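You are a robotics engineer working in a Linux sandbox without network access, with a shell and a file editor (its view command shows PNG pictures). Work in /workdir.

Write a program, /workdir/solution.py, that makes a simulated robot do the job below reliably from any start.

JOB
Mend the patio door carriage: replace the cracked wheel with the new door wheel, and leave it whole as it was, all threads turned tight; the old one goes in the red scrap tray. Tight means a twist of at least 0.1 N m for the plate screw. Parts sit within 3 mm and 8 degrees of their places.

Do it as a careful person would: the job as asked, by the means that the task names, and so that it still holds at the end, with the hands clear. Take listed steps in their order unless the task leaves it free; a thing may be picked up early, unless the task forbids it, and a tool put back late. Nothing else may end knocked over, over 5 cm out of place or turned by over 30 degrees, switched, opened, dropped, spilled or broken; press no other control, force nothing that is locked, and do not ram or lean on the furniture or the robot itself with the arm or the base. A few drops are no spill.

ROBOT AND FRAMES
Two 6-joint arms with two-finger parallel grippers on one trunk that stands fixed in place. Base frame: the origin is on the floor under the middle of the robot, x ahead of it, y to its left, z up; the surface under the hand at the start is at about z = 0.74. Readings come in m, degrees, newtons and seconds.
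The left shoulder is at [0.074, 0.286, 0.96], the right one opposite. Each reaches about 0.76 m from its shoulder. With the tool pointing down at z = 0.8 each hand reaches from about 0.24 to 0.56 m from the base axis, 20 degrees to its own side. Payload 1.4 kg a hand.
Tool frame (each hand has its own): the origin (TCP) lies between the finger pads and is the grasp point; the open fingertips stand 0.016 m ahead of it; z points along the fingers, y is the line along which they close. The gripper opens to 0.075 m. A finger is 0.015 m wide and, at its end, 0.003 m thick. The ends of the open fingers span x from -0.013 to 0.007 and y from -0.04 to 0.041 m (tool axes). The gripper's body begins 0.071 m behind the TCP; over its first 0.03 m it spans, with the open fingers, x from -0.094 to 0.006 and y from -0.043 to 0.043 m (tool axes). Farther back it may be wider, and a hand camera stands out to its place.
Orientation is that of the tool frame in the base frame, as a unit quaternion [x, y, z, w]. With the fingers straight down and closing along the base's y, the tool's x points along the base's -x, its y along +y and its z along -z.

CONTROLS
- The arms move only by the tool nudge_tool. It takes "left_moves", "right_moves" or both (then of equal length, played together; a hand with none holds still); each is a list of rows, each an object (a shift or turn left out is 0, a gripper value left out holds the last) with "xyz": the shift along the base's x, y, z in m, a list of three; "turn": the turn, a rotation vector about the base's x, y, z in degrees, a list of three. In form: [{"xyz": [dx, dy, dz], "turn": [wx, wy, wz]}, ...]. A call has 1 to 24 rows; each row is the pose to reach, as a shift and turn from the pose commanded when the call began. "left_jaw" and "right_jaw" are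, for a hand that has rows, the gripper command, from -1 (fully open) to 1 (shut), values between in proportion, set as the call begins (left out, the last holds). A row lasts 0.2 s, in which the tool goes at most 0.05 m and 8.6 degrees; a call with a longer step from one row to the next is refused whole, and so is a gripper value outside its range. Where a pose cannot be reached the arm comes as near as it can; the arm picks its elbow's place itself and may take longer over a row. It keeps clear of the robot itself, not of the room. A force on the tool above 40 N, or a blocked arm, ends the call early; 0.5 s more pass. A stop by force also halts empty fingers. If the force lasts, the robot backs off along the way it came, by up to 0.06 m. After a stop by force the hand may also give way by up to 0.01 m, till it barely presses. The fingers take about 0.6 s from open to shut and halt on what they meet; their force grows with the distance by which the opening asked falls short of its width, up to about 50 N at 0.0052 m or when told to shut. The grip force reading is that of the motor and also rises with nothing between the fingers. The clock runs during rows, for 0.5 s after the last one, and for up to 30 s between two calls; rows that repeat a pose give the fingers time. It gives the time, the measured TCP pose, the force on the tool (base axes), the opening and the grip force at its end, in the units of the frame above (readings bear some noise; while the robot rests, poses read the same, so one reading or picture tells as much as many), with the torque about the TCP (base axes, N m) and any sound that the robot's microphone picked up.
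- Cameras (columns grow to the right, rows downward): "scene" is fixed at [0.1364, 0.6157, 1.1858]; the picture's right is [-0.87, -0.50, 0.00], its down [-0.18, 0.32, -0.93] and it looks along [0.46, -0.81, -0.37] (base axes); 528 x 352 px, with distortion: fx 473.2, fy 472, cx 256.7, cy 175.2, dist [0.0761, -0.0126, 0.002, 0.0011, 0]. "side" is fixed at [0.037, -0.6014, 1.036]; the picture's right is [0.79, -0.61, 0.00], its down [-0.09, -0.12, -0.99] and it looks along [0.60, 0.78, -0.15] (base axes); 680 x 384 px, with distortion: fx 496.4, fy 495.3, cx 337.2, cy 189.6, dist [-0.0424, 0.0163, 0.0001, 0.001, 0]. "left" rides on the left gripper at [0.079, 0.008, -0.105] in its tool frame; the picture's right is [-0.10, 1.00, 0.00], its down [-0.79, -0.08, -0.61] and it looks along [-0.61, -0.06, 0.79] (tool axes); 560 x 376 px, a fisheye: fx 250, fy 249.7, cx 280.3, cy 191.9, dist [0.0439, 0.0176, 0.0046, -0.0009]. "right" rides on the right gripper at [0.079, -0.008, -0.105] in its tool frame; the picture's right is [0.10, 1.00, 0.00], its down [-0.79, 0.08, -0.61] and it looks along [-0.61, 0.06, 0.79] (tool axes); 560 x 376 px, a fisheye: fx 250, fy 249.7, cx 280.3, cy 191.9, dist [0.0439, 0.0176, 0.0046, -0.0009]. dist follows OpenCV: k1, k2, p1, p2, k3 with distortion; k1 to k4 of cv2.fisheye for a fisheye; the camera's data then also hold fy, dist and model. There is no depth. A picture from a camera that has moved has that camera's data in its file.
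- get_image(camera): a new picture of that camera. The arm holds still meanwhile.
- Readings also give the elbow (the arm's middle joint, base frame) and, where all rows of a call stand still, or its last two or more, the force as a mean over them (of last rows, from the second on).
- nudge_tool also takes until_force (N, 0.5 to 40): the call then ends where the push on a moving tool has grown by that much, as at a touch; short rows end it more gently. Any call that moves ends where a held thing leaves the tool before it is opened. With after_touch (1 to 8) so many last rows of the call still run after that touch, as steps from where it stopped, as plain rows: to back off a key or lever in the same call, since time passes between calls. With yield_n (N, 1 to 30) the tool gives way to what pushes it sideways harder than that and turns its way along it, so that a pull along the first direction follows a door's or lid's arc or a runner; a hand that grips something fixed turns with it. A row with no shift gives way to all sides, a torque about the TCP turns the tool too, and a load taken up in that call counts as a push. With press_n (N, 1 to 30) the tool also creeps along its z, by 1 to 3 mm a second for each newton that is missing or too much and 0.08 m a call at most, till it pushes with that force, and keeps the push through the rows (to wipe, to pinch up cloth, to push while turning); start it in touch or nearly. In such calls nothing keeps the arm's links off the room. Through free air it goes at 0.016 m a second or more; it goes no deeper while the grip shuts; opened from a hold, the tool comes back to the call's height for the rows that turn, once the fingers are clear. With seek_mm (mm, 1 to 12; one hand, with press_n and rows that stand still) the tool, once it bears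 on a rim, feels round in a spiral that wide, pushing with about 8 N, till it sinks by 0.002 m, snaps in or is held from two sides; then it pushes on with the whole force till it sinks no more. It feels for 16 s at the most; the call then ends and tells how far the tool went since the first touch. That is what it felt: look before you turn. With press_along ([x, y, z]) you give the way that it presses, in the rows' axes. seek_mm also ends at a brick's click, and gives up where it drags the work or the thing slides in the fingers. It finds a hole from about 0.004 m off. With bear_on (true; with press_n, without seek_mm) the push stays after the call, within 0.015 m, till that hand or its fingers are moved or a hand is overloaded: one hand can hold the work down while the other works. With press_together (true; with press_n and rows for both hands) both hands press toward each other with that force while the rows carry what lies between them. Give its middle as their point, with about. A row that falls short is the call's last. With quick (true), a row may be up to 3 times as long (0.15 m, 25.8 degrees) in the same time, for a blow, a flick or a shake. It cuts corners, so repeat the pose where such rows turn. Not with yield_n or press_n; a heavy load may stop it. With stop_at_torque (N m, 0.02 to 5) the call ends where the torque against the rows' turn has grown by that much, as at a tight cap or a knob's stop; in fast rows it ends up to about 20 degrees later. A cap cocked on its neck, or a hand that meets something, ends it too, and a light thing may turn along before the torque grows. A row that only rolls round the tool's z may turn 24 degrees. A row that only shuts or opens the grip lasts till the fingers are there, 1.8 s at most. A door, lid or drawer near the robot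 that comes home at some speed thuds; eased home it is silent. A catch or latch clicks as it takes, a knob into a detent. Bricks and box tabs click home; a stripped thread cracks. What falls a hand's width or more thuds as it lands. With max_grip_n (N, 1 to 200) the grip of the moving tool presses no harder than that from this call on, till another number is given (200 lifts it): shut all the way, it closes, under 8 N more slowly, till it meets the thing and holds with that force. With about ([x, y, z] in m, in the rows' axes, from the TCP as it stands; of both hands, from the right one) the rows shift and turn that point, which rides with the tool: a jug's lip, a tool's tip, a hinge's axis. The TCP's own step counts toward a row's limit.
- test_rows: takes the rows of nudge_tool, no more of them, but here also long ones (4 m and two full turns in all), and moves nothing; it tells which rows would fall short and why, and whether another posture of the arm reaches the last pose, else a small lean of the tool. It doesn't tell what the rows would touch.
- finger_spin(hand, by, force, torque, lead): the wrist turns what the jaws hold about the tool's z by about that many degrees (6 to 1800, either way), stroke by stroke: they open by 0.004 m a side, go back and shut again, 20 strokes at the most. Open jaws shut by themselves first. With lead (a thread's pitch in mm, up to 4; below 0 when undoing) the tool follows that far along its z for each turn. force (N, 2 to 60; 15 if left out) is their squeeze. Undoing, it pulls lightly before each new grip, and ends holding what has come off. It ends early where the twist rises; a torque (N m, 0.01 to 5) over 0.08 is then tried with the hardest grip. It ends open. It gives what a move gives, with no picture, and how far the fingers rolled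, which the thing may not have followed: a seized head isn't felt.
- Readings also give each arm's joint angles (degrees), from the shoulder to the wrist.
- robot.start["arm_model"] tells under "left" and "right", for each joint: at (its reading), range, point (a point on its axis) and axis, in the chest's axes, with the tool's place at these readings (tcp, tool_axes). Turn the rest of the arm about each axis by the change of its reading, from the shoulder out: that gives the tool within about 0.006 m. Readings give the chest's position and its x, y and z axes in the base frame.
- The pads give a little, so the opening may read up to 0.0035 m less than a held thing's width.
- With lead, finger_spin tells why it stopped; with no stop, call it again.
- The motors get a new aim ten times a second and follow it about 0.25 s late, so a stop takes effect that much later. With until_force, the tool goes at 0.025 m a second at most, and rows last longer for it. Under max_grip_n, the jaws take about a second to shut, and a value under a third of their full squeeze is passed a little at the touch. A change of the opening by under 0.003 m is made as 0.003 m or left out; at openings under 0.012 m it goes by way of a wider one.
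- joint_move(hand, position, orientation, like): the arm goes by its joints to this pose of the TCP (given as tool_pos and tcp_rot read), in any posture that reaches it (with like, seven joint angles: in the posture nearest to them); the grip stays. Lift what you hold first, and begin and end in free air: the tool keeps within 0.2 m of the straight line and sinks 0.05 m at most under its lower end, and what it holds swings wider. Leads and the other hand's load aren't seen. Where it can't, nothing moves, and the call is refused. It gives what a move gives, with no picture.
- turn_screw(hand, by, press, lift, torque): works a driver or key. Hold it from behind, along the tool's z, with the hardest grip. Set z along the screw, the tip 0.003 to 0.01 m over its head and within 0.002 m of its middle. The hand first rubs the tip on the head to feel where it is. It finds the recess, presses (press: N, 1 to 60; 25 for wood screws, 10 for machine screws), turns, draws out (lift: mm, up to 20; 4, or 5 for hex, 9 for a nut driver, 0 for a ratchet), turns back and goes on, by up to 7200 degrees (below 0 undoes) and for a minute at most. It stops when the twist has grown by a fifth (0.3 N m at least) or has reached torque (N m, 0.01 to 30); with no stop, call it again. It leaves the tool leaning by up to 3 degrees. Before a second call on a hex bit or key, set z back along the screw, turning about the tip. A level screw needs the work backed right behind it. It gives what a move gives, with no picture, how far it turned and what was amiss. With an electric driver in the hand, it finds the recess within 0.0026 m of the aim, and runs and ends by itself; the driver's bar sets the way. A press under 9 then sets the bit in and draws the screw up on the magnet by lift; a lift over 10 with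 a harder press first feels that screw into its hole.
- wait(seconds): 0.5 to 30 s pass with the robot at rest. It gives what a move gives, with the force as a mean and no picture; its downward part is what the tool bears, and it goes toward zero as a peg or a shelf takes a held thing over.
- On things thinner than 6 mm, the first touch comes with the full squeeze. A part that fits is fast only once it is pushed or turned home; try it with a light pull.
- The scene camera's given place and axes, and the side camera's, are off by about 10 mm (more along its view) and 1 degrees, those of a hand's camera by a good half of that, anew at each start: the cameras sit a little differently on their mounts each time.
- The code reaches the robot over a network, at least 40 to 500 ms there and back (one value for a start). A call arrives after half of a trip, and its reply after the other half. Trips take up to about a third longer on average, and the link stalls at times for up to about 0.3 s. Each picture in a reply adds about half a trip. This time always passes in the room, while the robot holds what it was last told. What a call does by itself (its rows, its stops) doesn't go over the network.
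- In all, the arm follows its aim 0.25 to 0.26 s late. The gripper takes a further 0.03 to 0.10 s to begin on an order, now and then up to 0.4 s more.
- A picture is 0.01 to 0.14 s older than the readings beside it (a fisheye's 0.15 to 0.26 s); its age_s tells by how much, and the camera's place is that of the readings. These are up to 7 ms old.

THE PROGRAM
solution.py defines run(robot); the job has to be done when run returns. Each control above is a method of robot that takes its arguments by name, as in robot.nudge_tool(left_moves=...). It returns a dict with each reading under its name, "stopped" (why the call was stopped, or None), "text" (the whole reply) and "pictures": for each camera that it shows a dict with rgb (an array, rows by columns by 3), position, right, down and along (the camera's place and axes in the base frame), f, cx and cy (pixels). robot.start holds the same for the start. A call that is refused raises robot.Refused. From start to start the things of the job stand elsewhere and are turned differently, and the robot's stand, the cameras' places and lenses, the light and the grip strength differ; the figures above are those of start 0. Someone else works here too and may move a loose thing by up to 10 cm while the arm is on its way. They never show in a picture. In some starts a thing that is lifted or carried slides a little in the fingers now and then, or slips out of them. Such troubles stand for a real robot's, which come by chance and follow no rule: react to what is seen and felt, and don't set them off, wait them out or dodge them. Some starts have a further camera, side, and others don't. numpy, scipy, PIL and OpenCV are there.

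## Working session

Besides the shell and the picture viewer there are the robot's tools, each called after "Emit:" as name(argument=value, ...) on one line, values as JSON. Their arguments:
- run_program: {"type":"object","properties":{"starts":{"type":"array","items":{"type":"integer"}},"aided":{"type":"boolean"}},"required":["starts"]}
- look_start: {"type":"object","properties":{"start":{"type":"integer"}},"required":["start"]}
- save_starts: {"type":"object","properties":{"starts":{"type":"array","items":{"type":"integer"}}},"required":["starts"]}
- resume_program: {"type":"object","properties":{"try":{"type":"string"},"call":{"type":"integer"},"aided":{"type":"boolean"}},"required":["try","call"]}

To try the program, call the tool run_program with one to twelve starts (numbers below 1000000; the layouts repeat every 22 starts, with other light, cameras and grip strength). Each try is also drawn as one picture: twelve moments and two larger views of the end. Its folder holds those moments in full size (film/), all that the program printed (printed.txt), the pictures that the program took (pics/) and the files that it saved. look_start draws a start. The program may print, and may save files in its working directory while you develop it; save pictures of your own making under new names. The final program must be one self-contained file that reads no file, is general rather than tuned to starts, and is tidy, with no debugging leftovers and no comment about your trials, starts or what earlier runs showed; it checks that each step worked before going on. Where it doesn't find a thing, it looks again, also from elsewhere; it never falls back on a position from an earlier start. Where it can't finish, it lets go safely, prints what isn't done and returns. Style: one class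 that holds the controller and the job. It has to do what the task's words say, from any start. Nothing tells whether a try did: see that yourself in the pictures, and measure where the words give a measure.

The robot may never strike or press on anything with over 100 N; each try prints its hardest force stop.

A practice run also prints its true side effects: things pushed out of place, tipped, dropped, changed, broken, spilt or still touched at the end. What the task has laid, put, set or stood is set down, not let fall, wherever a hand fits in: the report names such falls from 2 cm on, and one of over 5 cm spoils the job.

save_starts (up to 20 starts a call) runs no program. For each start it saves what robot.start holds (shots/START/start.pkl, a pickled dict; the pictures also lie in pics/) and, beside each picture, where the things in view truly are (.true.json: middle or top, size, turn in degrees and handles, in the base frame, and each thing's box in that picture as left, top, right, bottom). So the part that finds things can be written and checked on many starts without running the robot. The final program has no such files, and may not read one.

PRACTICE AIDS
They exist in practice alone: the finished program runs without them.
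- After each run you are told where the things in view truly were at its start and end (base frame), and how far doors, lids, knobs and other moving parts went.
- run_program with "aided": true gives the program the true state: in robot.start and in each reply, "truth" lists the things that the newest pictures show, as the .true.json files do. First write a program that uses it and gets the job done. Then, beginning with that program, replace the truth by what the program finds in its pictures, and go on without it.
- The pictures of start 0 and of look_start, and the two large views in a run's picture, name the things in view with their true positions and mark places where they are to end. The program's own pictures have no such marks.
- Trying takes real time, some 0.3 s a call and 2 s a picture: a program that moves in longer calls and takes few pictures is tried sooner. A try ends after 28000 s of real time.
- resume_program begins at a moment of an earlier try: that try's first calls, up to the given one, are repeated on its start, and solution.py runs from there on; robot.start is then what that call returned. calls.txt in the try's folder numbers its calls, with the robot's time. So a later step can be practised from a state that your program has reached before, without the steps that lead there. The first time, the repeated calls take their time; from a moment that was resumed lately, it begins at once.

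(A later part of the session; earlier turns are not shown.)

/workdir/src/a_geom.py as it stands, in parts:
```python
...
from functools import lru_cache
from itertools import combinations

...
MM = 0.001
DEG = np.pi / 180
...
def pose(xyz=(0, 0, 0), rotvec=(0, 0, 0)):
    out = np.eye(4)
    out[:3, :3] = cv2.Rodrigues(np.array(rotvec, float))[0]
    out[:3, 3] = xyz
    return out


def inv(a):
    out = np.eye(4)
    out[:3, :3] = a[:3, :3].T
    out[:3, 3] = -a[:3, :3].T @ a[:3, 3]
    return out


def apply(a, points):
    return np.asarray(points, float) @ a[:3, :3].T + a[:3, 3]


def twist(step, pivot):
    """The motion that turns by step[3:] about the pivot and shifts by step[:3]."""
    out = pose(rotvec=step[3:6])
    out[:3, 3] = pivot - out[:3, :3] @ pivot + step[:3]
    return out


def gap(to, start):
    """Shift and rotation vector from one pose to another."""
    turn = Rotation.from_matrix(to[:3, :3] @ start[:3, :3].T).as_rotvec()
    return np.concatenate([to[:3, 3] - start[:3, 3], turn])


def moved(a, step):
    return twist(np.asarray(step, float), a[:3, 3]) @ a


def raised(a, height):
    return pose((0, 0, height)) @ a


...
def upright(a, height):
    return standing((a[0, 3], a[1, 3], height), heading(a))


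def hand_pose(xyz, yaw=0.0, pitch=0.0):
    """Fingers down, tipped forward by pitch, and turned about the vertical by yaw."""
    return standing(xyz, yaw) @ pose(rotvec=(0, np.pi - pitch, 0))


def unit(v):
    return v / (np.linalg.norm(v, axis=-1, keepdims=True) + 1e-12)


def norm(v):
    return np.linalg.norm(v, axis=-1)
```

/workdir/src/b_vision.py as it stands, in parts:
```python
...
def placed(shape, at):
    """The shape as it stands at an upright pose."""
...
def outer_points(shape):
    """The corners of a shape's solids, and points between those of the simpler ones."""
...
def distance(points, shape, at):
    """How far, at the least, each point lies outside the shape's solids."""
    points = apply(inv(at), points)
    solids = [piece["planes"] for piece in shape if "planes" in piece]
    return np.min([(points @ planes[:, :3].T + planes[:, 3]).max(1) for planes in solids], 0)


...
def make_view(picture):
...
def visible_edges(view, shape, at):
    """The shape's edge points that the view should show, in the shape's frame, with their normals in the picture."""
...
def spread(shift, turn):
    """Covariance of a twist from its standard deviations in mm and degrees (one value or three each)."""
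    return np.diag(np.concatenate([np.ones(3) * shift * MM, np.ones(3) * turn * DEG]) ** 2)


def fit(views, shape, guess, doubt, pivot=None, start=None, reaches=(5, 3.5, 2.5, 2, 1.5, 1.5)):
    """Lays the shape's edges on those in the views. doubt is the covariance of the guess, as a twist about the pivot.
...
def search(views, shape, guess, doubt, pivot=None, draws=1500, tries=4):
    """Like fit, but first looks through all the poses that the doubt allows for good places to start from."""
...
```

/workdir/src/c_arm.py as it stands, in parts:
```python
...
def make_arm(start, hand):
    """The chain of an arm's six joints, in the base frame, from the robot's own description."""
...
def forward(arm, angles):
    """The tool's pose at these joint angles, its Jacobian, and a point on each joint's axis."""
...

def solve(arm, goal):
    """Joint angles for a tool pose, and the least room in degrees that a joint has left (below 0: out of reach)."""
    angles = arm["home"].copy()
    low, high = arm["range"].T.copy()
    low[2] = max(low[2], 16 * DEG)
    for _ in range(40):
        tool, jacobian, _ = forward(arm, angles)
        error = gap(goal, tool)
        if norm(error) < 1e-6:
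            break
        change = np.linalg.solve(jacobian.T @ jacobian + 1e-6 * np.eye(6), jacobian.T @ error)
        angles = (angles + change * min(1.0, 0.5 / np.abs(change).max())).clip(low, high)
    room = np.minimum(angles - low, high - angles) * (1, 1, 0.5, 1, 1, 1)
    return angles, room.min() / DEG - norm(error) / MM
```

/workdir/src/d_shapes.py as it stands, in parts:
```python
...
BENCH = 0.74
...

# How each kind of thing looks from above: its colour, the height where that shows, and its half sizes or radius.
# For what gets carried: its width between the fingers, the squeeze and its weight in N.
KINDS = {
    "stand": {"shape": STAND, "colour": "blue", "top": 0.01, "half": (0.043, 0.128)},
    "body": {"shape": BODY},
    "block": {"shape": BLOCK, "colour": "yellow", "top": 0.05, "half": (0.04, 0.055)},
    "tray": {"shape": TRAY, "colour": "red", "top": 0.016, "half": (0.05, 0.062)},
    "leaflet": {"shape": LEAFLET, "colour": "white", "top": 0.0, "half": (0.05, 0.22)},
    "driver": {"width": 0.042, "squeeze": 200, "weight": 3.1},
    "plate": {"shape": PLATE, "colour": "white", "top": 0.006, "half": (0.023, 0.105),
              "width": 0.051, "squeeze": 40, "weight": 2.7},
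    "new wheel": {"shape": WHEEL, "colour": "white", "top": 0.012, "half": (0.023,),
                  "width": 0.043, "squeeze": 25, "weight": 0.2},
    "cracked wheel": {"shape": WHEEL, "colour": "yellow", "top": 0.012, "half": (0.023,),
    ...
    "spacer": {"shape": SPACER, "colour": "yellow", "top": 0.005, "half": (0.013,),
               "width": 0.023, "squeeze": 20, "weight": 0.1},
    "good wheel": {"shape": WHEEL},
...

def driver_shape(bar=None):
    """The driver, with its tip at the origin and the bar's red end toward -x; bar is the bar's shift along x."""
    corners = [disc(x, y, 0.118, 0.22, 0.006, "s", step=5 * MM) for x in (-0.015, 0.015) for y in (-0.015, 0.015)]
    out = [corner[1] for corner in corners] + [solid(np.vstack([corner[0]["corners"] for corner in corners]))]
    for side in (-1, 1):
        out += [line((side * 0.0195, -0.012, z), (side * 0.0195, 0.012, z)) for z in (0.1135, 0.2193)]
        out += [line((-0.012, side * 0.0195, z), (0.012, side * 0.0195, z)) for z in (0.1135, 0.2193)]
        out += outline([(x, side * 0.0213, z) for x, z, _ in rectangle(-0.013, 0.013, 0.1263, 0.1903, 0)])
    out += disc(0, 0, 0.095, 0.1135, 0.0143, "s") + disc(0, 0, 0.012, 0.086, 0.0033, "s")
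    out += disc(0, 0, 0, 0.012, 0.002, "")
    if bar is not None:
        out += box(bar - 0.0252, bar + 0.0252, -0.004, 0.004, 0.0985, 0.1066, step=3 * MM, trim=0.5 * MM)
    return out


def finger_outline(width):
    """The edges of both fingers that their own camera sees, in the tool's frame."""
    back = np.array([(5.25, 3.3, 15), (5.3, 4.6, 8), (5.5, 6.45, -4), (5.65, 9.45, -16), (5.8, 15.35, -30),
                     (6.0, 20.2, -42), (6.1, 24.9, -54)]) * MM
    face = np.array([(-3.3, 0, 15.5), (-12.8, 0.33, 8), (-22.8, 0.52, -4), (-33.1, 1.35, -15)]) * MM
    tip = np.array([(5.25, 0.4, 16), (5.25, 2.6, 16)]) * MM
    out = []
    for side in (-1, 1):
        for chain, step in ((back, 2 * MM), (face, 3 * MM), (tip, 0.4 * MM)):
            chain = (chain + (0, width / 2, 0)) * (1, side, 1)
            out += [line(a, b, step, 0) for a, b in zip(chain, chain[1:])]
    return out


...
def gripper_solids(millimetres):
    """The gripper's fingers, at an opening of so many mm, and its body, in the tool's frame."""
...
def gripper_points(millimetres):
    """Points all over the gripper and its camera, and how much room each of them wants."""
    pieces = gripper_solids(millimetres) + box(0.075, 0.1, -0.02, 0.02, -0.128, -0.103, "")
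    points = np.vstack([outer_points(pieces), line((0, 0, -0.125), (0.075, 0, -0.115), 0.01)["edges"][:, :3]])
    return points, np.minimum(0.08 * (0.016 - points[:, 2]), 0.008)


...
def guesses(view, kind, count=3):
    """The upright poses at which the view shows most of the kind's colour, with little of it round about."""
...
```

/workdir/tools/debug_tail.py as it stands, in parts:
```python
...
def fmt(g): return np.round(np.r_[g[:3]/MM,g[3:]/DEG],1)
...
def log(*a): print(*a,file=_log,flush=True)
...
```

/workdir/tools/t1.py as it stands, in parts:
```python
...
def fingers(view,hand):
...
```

```bash
cd /workdir; python3 - <<'EOF'
p='/workdir/src/d_shapes.py'; s=open(p).read()
s=s.replace('''"width": 0.051, "squeeze": 40, "weight": 2.7}''','''"width": 0.051, "tips": 0.008, "squeeze": 40, "weight": 2.7}''')
s=s.replace('''"width": 0.043, "squeeze": 25,''','''"width": 0.043, "tips": 0.003, "squeeze": 25,''')
s=s.replace('''"width": 0.023, "squeeze": 20,''','''"width": 0.023, "tips": 0.001, "squeeze": 20,''')
s=s.replace('''# For what gets carried: its width between the fingers, the squeeze and its weight in N.''','''# For what gets carried: its width between the fingers, the height of their tips, the squeeze and its weight in N.''')
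s=s.replace('''    "driver": {"width": 0.042, "squeeze": 200, "weight": 3.1},
''','''    "driver": {"shape": driver_shape(), "width": 0.042, "squeeze": 200, "weight": 3.1},
''')
# move driver_shape ahead of KINDS
i=s.index('def driver_shape'); j=s.index('def finger_outline'); fn=s[i:j]; s=s[:i]+s[j:]
k=s.index('# How each kind of thing looks'); s=s[:k]+'\n'+fn+s[k:]
open(p,'w').write(s)
EOF
cat > src/e_control.py <<'EOF'


# ---------------------------------------------------------------- the controller and the job

HANDS = {"left": 1, "right": -1}
OPEN = 0.075
STIFFNESS = np.array([80.0, 80, 80, 10, 10, 10])
SWINGS = np.linspace(1, 0, 11) * (-1) ** np.arange(11)
WIGGLE = np.array([0.6, 0.7, -1.0, 1.2, 1.2, 1.5]) * DEG
# What is learnt about each arm: joint zeros, shift and turn of its foot, sag per joint, the camera's seat
# on the gripper, and a passing rest that fades as the arm moves on.
ZEROS, FOOT, SAG, SEAT, REST = slice(0, 6), slice(6, 12), slice(12, 16), slice(16, 22), slice(22, 28)
REST_DOUBT = spread(0.8, 0.2)
FIRST_DOUBT = np.diag(np.concatenate([
    (np.array([1.2, 1.2, 1.2, 2.5, 2.5, 3.5]) * DEG) ** 2, np.diag(spread((35, 35, 12), (0.8, 0.8, 3))),
    (np.array([0.12, 0.15, 0.5, 0.5]) * DEG) ** 2, np.diag(spread(5, 0.4)), np.diag(REST_DOUBT)]))
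# High poses from which the bench is searched: x, y to the hand's own side, yaw to the other side, and pitch.
LOOKOUTS = [(0.36, 0.13, 0, 26), (0.34, 0.13, 0, 0), (0.42, 0.0, 25, 30), (0.35, 0.3, -10, 22), (0.48, 0.1, 5, 28),
            (0.33, -0.03, 45, 10), (0.3, 0.3, -20, 0)]


class Trouble(Exception):
    """A step went wrong; another go may mend it."""


class Unfinished(Exception):
    """A step could not be done."""


class CarriageMender:
    def __init__(self, robot):
        self.robot = robot
        self.arms = {hand: make_arm(robot.start, hand) for hand in HANDS}
        self.state, self.angles, self.things, self.views = {}, {}, {}, []
        self.note(robot.start)
        self.sent = {hand: self.reading(hand) for hand in HANDS}
        self.bias = {hand: np.zeros(6) for hand in HANDS}
        self.load = {hand: 0.0 for hand in HANDS}
        self.mount = {hand: inv(self.arms[hand]["tool"]) @ make_view(robot.start["pictures"][hand])["read"]
                      for hand in HANDS}
        self.learnt = {hand: np.zeros(len(FIRST_DOUBT)) for hand in HANDS}
        self.doubt = {hand: FIRST_DOUBT.copy() for hand in HANDS}
        self.last_angles = {hand: self.arms[hand]["home"] for hand in HANDS}
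        self.worn = None

    # ------------------------------------------------------------ where the hands truly are

    def reading(self, hand):
        return pose(self.state[hand + "_tool_pos"], Rotation.from_quat(self.state[hand + "_tcp_rot"]).as_rotvec())

    def width(self, hand):
        return self.state[hand + "_width"]

    def true_tool(self, hand, angles, learnt=None):
        """The tool's true pose at these joint readings."""
        learnt = self.learnt[hand] if learnt is None else learnt
        arm = self.arms[hand]
        tool, jacobian, points = forward(arm, angles)
        weights = ((2, points[1:3].mean(0), 1.4), (3, points[2:4].mean(0), 1.0), (4, points[3], 0.4),
                   (6, apply(tool, (-0.04, 0, -0.12)), 1.0), (6, tool[:3, 3], self.load[hand] / 9.8))
        torques = np.zeros(6)
        for count, centre, mass in weights:
            lever = centre - points[:count]
            torques[:count] += 9.8 * mass * (lever[:, 0] * jacobian[4, :count] - lever[:, 1] * jacobian[3, :count])
        bent = angles + learnt[ZEROS]
        bent[1:5] += learnt[SAG] * (torques[1:5] - (9, 4.5, 0, 0))
        return moved(twist(learnt[FOOT], arm["points"][0]) @ forward(arm, bent)[0], learnt[REST])

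    def seat(self, hand, learnt=None):
        """The camera's true pose in the tool's frame."""
        return moved(self.mount[hand], (self.learnt[hand] if learnt is None else learnt)[SEAT])

    def tool(self, hand):
        return self.true_tool(hand, self.angles[hand])

    def posture(self, hand, goal):
        """The joint readings at which the tool truly stands at the goal, and the room that the joints have left."""
        wanted, angles = goal, None
        for _ in range(4):
            angles = solve(self.arms[hand], wanted, angles)[0]
            wanted = moved(forward(self.arms[hand], angles)[0], gap(goal, self.true_tool(hand, angles)))
        return solve(self.arms[hand], wanted, angles)

    def room(self, hand, *goals):
        return min(self.posture(hand, goal)[1] for goal in goals)

    def learn(self, hand, slopes, expected, step, doubt):
        """Takes in a measured twist that depends, by these slopes, on what is learnt."""
        gain = self.doubt[hand] @ slopes.T @ np.linalg.inv(expected)
        self.learnt[hand] = self.learnt[hand] + gain @ step
        self.doubt[hand] = self.doubt[hand] - gain @ (expected - doubt) @ gain.T

    # ------------------------------------------------------------ where the things are
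    # A thing's pose "at" is given in the frame of what carries it, "by": a hand, another thing, or None.

    def add(self, name, at, by=None):
        self.things[name] = dict(KINDS[name], at=at, by=by)

    def frame(self, by):
        return np.eye(4) if by is None else self.tool(by) if by in HANDS else self.where(by)

    def where(self, name):
        return self.frame(self.things[name]["by"]) @ self.things[name]["at"]

    def put(self, name, at, by):
        """Notes that a thing stands at this pose of the base frame, and what carries it."""
        self.things[name].update(at=inv(self.frame(by)) @ at, by=by)

    def held(self, hand):
        return next((name for name, thing in self.things.items() if thing["by"] == hand), None)

    def family(self, name):
        """A thing and all that rides on it."""
        return [name] + [each for child, thing in self.things.items() if thing["by"] == name
                         for each in self.family(child)]

    def whole_shape(self, name):
        back = inv(self.where(name))
        return [piece for each in self.family(name) for piece in placed(self.things[each]["shape"], back @ self.where(each))]

    # ------------------------------------------------------------ seeing

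    def snap(self, hand):
        """A view from the hand's camera at rest, posed by what is learnt so far."""
        for _ in range(3):
            view = make_view(self.robot.get_image(camera=hand)["pictures"][hand])
            read = view["read"] @ inv(self.mount[hand])
            if norm(gap(read, self.reading(hand))[:3]) < 2.5 * MM:
                break
            self.pause(0.5)
        self.angles[hand] = solve(self.arms[hand], read)[0]
        view["hand"], view["angles"] = hand, self.angles[hand]
        view["grippers"] = [(gripper_solids(round(self.width(each) / MM)), inv(self.tool(hand)) @ self.tool(each),
                             (1.5 if each == hand else 10) * MM) for each in HANDS]
        keep = np.exp(-norm(view["angles"] - self.last_angles[hand]) / (40 * DEG) - 0.05)
        fade = np.ones(len(FIRST_DOUBT))
        fade[REST] = keep
        self.learnt[hand] = self.learnt[hand] * fade
        self.doubt[hand] = self.doubt[hand] * np.outer(fade, fade)
        self.doubt[hand][REST, REST] += (1 - keep ** 2) * REST_DOUBT
        self.last_angles[hand] = view["angles"]
        self.pose_view(view)
        log_view(self, view)
        return view

    def pose_view(self, view, but=None):
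        """Sets the view's pose, and lets the grippers and all known things, but one and its riders, screen it."""
        view["tool"] = self.true_tool(view["hand"], view["angles"])
        view["pose"] = view["tool"] @ self.seat(view["hand"])
        view["screens"] = [(shape, view["tool"] @ at, margin) for shape, at, margin in view["grippers"]]
        view["screens"] += [(thing["shape"], self.where(name), -0.25 * MM) for name, thing in self.things.items()
                            if name not in (self.family(but) if but else ())]

    def view_slopes(self, view, pivot):
        """How a thing seems to move in the view, as a twist about the pivot, with what is learnt."""
        hand, slopes, here = view["hand"], [], pose(pivot)
        for nudge in 1e-6 * np.eye(len(FIRST_DOUBT)):
            learnt = self.learnt[hand] + nudge
            camera = self.true_tool(hand, view["angles"], learnt) @ self.seat(hand, learnt)
            slopes.append(gap(camera @ inv(view["pose"]) @ here, here) / -1e-6)
        return np.array(slopes).T

    def find_seat(self, view, hand):
        """Learns how the camera sits on its gripper from the outline of the fingers."""
        own = dict(view, pose=self.seat(hand), screens=[])
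        slopes = -np.eye(len(FIRST_DOUBT))[SEAT]
        expected = slopes @ self.doubt[hand] @ slopes.T
        found = search([own], finger_outline(self.width(hand)), np.eye(4), expected, own["pose"][:3, 3], 4000, 8)
        log("seat", hand, round(found["share"], 2), fmt(found["step"]))
        if found["share"] > 0.55:
            self.learn(hand, slopes, expected, found["step"], found["doubt"])
        return found["share"] > 0.55

    def sight(self, view, name, own_doubt=None, near=None):
        """Finds a thing where it is thought to be, or near another pose, and tells whether it is there.

        What the thing's own doubt doesn't account for corrects the view and what is learnt about the arm.
        """
        hand, at, shape = view["hand"], self.where(name), self.whole_shape(name)
        self.pose_view(view, name)
        pivot = at[:3, 3]
        slopes = self.view_slopes(view, pivot)
        own_doubt = np.zeros((6, 6)) if own_doubt is None else own_doubt
        expected = slopes @ self.doubt[hand] @ slopes.T + own_doubt
        found = fit([view], shape, at, expected, pivot, None if near is None else gap(near, at), (3, 2.5, 2, 1.5, 1.5))
        if near is None and (found["share"] < 0.6 or np.trace(expected[:3, :3]) > (3 * MM) ** 2):
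            found = max(found, search([view], shape, at, expected * 2, pivot), key=lambda each: each["share"])
        good = found["share"] > 0.42 and found["count"] > (15 if own_doubt.any() else 40)
        log("sight", hand, name, round(found["share"], 2), int(found["count"]), fmt(found["step"]), round(found["surprise"], 1))
        if good:
            if found["step"] @ np.linalg.solve(expected, found["step"]) > 30 and not own_doubt.any():
                jump = slopes[:, REST].T @ found["step"]
                self.doubt[hand][REST, REST] += np.outer(jump, jump) + REST_DOUBT
                expected = slopes @ self.doubt[hand] @ slopes.T
            found = fit([view], shape, at, expected / 3, pivot, found["step"], (1.5, 1.5))
            self.learn(hand, slopes, expected, found["step"], found["doubt"] * 3)
            self.put(name, moved(at, own_doubt @ np.linalg.solve(expected, found["step"])), self.things[name]["by"])
        self.pose_view(view)
        return good

    def refine(self, view, name, doubt, pivot=None, widen=(1,)):
        """Finds a thing in a view whose pose is trusted, and tells whether it is there."""
        at, shape, best = self.where(name), self.whole_shape(name), None
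        self.pose_view(view, name)
        for factor in widen:
            found = search([view], shape, at, doubt * factor ** 2, pivot, 500 * factor)
            best = found if best is None or found["share"] > best["share"] + 0.08 else best
            if best["share"] > 0.65:
                break
        good = best["share"] > 0.42 and best["count"] > 15
        log("refine", name, round(best["share"], 2), int(best["count"]), fmt(best["step"]), factor)
        if good:
            self.put(name, best["at"], self.things[name]["by"])
        self.pose_view(view)
        return good

    def look(self, hand):
        """A view that is set right by the carriage, as far as it shows that."""
        view = self.snap(hand)
        self.pose_view(view, "stand")
        if len(visible_edges(view, self.whole_shape("stand"), self.where("stand"))[0]) > 90:
            view["sighted"] = self.sight(view, "stand")
        self.pose_view(view)
        return view

    def find_body(self, view):
        """The carriage has a little play in its stand."""
        self.pose_view(view, "body")
        found = fit([view], self.whole_shape("body"), self.where("body"), spread((0.5, 0.5, 0.01), (0.01, 0.01, 0.2)),
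                    reaches=(2, 1.5, 1.5))
        log("body", round(found["share"], 2), int(found["count"]), fmt(gap(found["at"], self.where("stand"))))
        if found["share"] > 0.42 and found["count"] > 40 and norm(gap(found["at"], self.where("stand"))[:3]) < 2.5 * MM:
            self.put("body", found["at"], "stand")
        self.pose_view(view)

    def find_held(self, view):
        """Finds how a thing sits in the hand whose camera took the view: it can slide and turn between the pads."""
        name = self.held(view["hand"])
        self.pose_view(view)
        axes = np.kron(np.eye(2), view["tool"][:3, :3])
        doubt = axes @ spread((1.2, 0.5, 1.0), (0.3, 1.0, 0.4)) @ axes.T
        return self.refine(view, name, doubt, view["tool"][:3, 3], (1, 5))

    def spot(self, view, name):
        """Searches all of a view for a thing. Returns the pose at which it seems to stand, or None."""
        shape = self.whole_shape(name)
        self.pose_view(view, name)
        doubt = spread((12, 12, 15), (3, 3, 5)) if name == "stand" else spread((7, 7, 2), (0.5, 0.5, 6))
        doubt[1, 1] *= 16 if name == "leaflet" else 1
        fits = [search([view], shape, at, doubt) for at in guesses(view, KINDS[name])]
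        log("spot", name, [(round(each["share"], 2), int(each["count"]), each["at"][:3, 3].round(3).tolist()) for each in fits])
        fits = [each for each in fits if each["share"] > 0.45 and each["count"] > 15]
        return max(fits, key=lambda each: each["share"])["at"] if fits else None

    def lookouts(self, hand):
        """Goes from one look-out to the next."""
        self.make_way(hand)
        for x, y, yaw, pitch in LOOKOUTS:
            self.travel(hand, hand_pose((x, y * HANDS[hand], 1.04), -yaw * HANDS[hand] * DEG, pitch * DEG))
            yield

    def find(self, name, hand="right", views=()):
        """Finds a thing anywhere on the bench: in the given views, or else from the look-outs."""
        for view in chain(views, (self.look(hand) for _ in self.lookouts(hand))):
            seems = self.spot(view, name)
            if seems is not None:
                self.put(name, upright(seems, BENCH), None)
                return
        raise Unfinished(f"the {name} is nowhere to be seen")

    # ------------------------------------------------------------ moving

    def note(self, reply):
        """Takes in a reply. The joint readings tell a tool's turn better than its own reading does."""
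        self.state = reply
        for hand, arm in self.arms.items():
            angles = np.radians(reply[hand + "_joint angles"])[arm["used"]]
            tool, jacobian, _ = forward(arm, angles)
            error = gap(self.reading(hand), tool) * (1, 1, 1, 0.25, 0.25, 0.25)
            self.angles[hand] = angles + np.linalg.solve(jacobian.T @ jacobian + 1e-6 * np.eye(6), jacobian.T @ error)

    def pause(self, seconds):
        self.note(self.robot.wait(seconds=seconds))

    def command(self, hand, angles):
        """The pose to ask for so that the soft joints come to these angles under their load."""
        give = forward(self.arms[hand], angles)[1][2] / STIFFNESS
        return forward(self.arms[hand], angles + self.bias[hand] + self.load[hand] * give)[0]

    def play(self, hand, poses, **options):
        """Sends poses, one a row. Returns why the arm stopped early, or None."""
        while poses:
            batch, poses = poses[:24], poses[24:]
            steps = [gap(each, self.sent[hand]) for each in batch]
            rows = [{"xyz": step[:3].tolist(), "turn": np.degrees(step[3:]).tolist()} for step in steps]
            self.note(self.robot.nudge_tool(**{hand + "_moves": rows}, **options))
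            self.sent[hand] = batch[-1]
            log_play(self, hand, rows, options)
            if self.state["stopped"]:
                self.sent = {each: self.reading(each) for each in HANDS}
                return self.state["stopped"]
        return None

    def move(self, hand, *goals, stride=0.035, load=None, wiggle=0.0):
        """Takes the tool along straight lines through true poses, and returns the joint angles that it aimed at.

        load is the weight that the hand is to bear from now on; below 0 it presses down. A wiggle shakes every
        joint less and less at the end, so that friction leaves none of them off its aim.
        """
        self.load[hand] = self.load[hand] if load is None else load
        rows = [self.sent[hand]]
        for goal in goals:
            angles = self.posture(hand, goal)[0]
            start, step = rows[-1], gap(self.command(hand, angles), rows[-1])
            count = int(np.ceil(1.3 * max(norm(step[:3]) / stride, norm(step[3:]) / (6 * DEG), 1e-6)))
            parts = np.arange(1, count + 1) / count
            rows += [moved(start, step * part) for part in parts - 0.3 * np.sin(2 * np.pi * parts) / (2 * np.pi)]
        rows += [self.command(hand, angles + wiggle * WIGGLE * part) for part in SWINGS] if wiggle else []
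        stopped = self.play(hand, rows[1:] + rows[-1:])
        name = self.held(hand)
        if name and self.width(hand) < KINDS[name]["width"] - 8 * MM:
            self.release(hand, None)
            raise Trouble(f"the {name} slipped out of the fingers")
        if stopped:
            raise Trouble(f"the arm stopped early: {stopped}")
        return angles

    def settle(self, hand, *goals, wiggle=0.8):
        """Moves in free air and comes to rest as exactly as it can."""
        angles = self.move(hand, *goals, wiggle=wiggle)
        self.bias[hand] = self.bias[hand] + 0.5 * (angles - self.angles[hand]).clip(-2 * DEG, 2 * DEG)

    def align(self, hand, goal, point=(0, 0, 0), within=0.7 * MM):
        """Settles the tool till a point of it is, seen from above, where the goal has it."""
        for _ in range(6):
            miss = apply(self.tool(hand), point) - apply(goal, point)
            log("   align", np.round(miss / MM, 1))
            if norm(miss * (1, 1, 0.4)) < within:
                return
            self.settle(hand, goal)

    def clearance(self, hand, goal, width, but=None):
        """How far the hand, its forearm and its load would stay from the bench and all things but one."""
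        points, wants = gripper_points(round(width / MM))
        wrist = apply(goal, (-0.044, 0, -0.24))
        forearm = wrist + np.arange(0, 0.25, 0.03)[:, None] * unit(self.arms[hand]["points"][1] - wrist)
        points, wants = np.vstack([apply(goal, points), forearm]), np.append(wants, np.full(len(forearm), 0.05))
        name = self.held(hand)
        if name and name != but:
            load = apply(goal @ self.things[name]["at"], outer_points(self.things[name]["shape"]))
            points, wants = np.vstack([points, load]), np.append(wants, np.zeros(len(load)))
        gaps = [distance(points, thing["shape"], self.where(each)) for each, thing in self.things.items()
                if each not in (name, but)]
        return (np.min(gaps + [points[:, 2] - BENCH], 0) - wants).min()

    def within_reach(self, hand, goal):
        """The goal, drawn toward the shoulder if the arm is too short for it."""
        inward = unit((self.arms[hand]["points"][0] - goal[:3, 3]) * (1, 1, 0))
        for _ in range(8):
            if self.room(hand, goal) > 0:
                break
            goal = pose(0.008 * inward) @ goal
        return goal

    def travel(self, hand, goal, exactly=False):
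        """Goes up, across and down to the goal, as low as what is in the way allows."""
        here, routes = self.tool(hand), []
        for lift in (0, 0.02, 0.04, 0.07, 0.1, 0.14, 0.19, 0.25):
            top = min(max(here[2, 3], goal[2, 3]) + lift, 1.1)
            a, b = (self.within_reach(hand, raised(end, top - end[2, 3])) for end in (here, goal))
            parts = np.linspace(0, 1, 3 + int(norm(gap(b, a)[:3]) / 0.02))
            least = min(self.clearance(hand, moved(a, gap(b, a) * part), self.width(hand)) for part in parts)
            routes.append((least, [a, b, goal]))
            if least > 0.014:
                break
        least, route = max(routes, key=lambda each: each[0])
        log("travel", hand, goal[:3, 3], "lift", lift, "least", round(least / MM))
        route = [end for end, after in zip(route, route[1:]) if min(norm(gap(end, each)) for each in (here, after)) > MM]
        (self.settle if exactly else self.move)(hand, *route, goal)

    def make_way(self, hand):
        """Parks the other hand to its own side."""
        other = next(each for each in HANDS if each != hand)
        rest = hand_pose((0.29, 0.34 * HANDS[other], 1.03), -15 * DEG * HANDS[other], 15 * DEG)
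        if norm(gap(rest, self.tool(other))[:3]) > 0.06:
            self.travel(other, rest)

    def grip(self, hand, width, force=200):
        """Sets the jaws to an opening, or with 0 shuts them with this force. Returns the opening."""
        rows = [self.sent[hand]] * (3 if width else 7)
        self.play(hand, rows, max_grip_n=force, **{hand + "_jaw": float(1 - 2 * min(width, OPEN) / OPEN)})
        return self.width(hand)

    def release(self, hand, by, spare=0.014):
        """Opens the hand. What it held is carried by something else from now on."""
        name = self.held(hand)
        self.put(name, self.where(name), by)
        self.load[hand] = 0.0
        self.grip(hand, KINDS[name]["width"] + spare)
EOF
python3 - <<'EOF'
p='/workdir/src/c_arm.py'; s=open(p).read()
s=s.replace('def solve(arm, goal):','def solve(arm, goal, near=None):').replace('''    angles = arm["home"].copy()
''','''    angles = arm["home"].copy() if near is None else near
''').replace('for _ in range(40):','for _ in range(25 if near is None else 8):')
open(p,'w').write(s)
p='/workdir/src/a_geom.py'; s=open(p).read()
s=s.replace('import combinations','import chain, combinations'); open(p,'w').write(s)
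p='/workdir/src/d_shapes.py'; s=open(p).read()
s=s.replace('''for chain, step in''','''for corners, step in''').replace('chain = (chain + ','corners = (corners + ').replace('zip(chain, chain[1:])','zip(corners, corners[1:])'); open(p,'w').write(s)
EOF
sed -i 's/^    return result\n\n\ndef search/&/' src/b_vision.py; grep -n "chain" src/*.py
```

```text
src/a_geom.py:3:from itertools import chain, combinations
src/c_arm.py:5:    """The chain of an arm's six joints, in the base frame, from the robot's own description."""
src/e_control.py:264:        for view in chain(views, (self.look(hand) for _ in self.lookouts(hand))):
```

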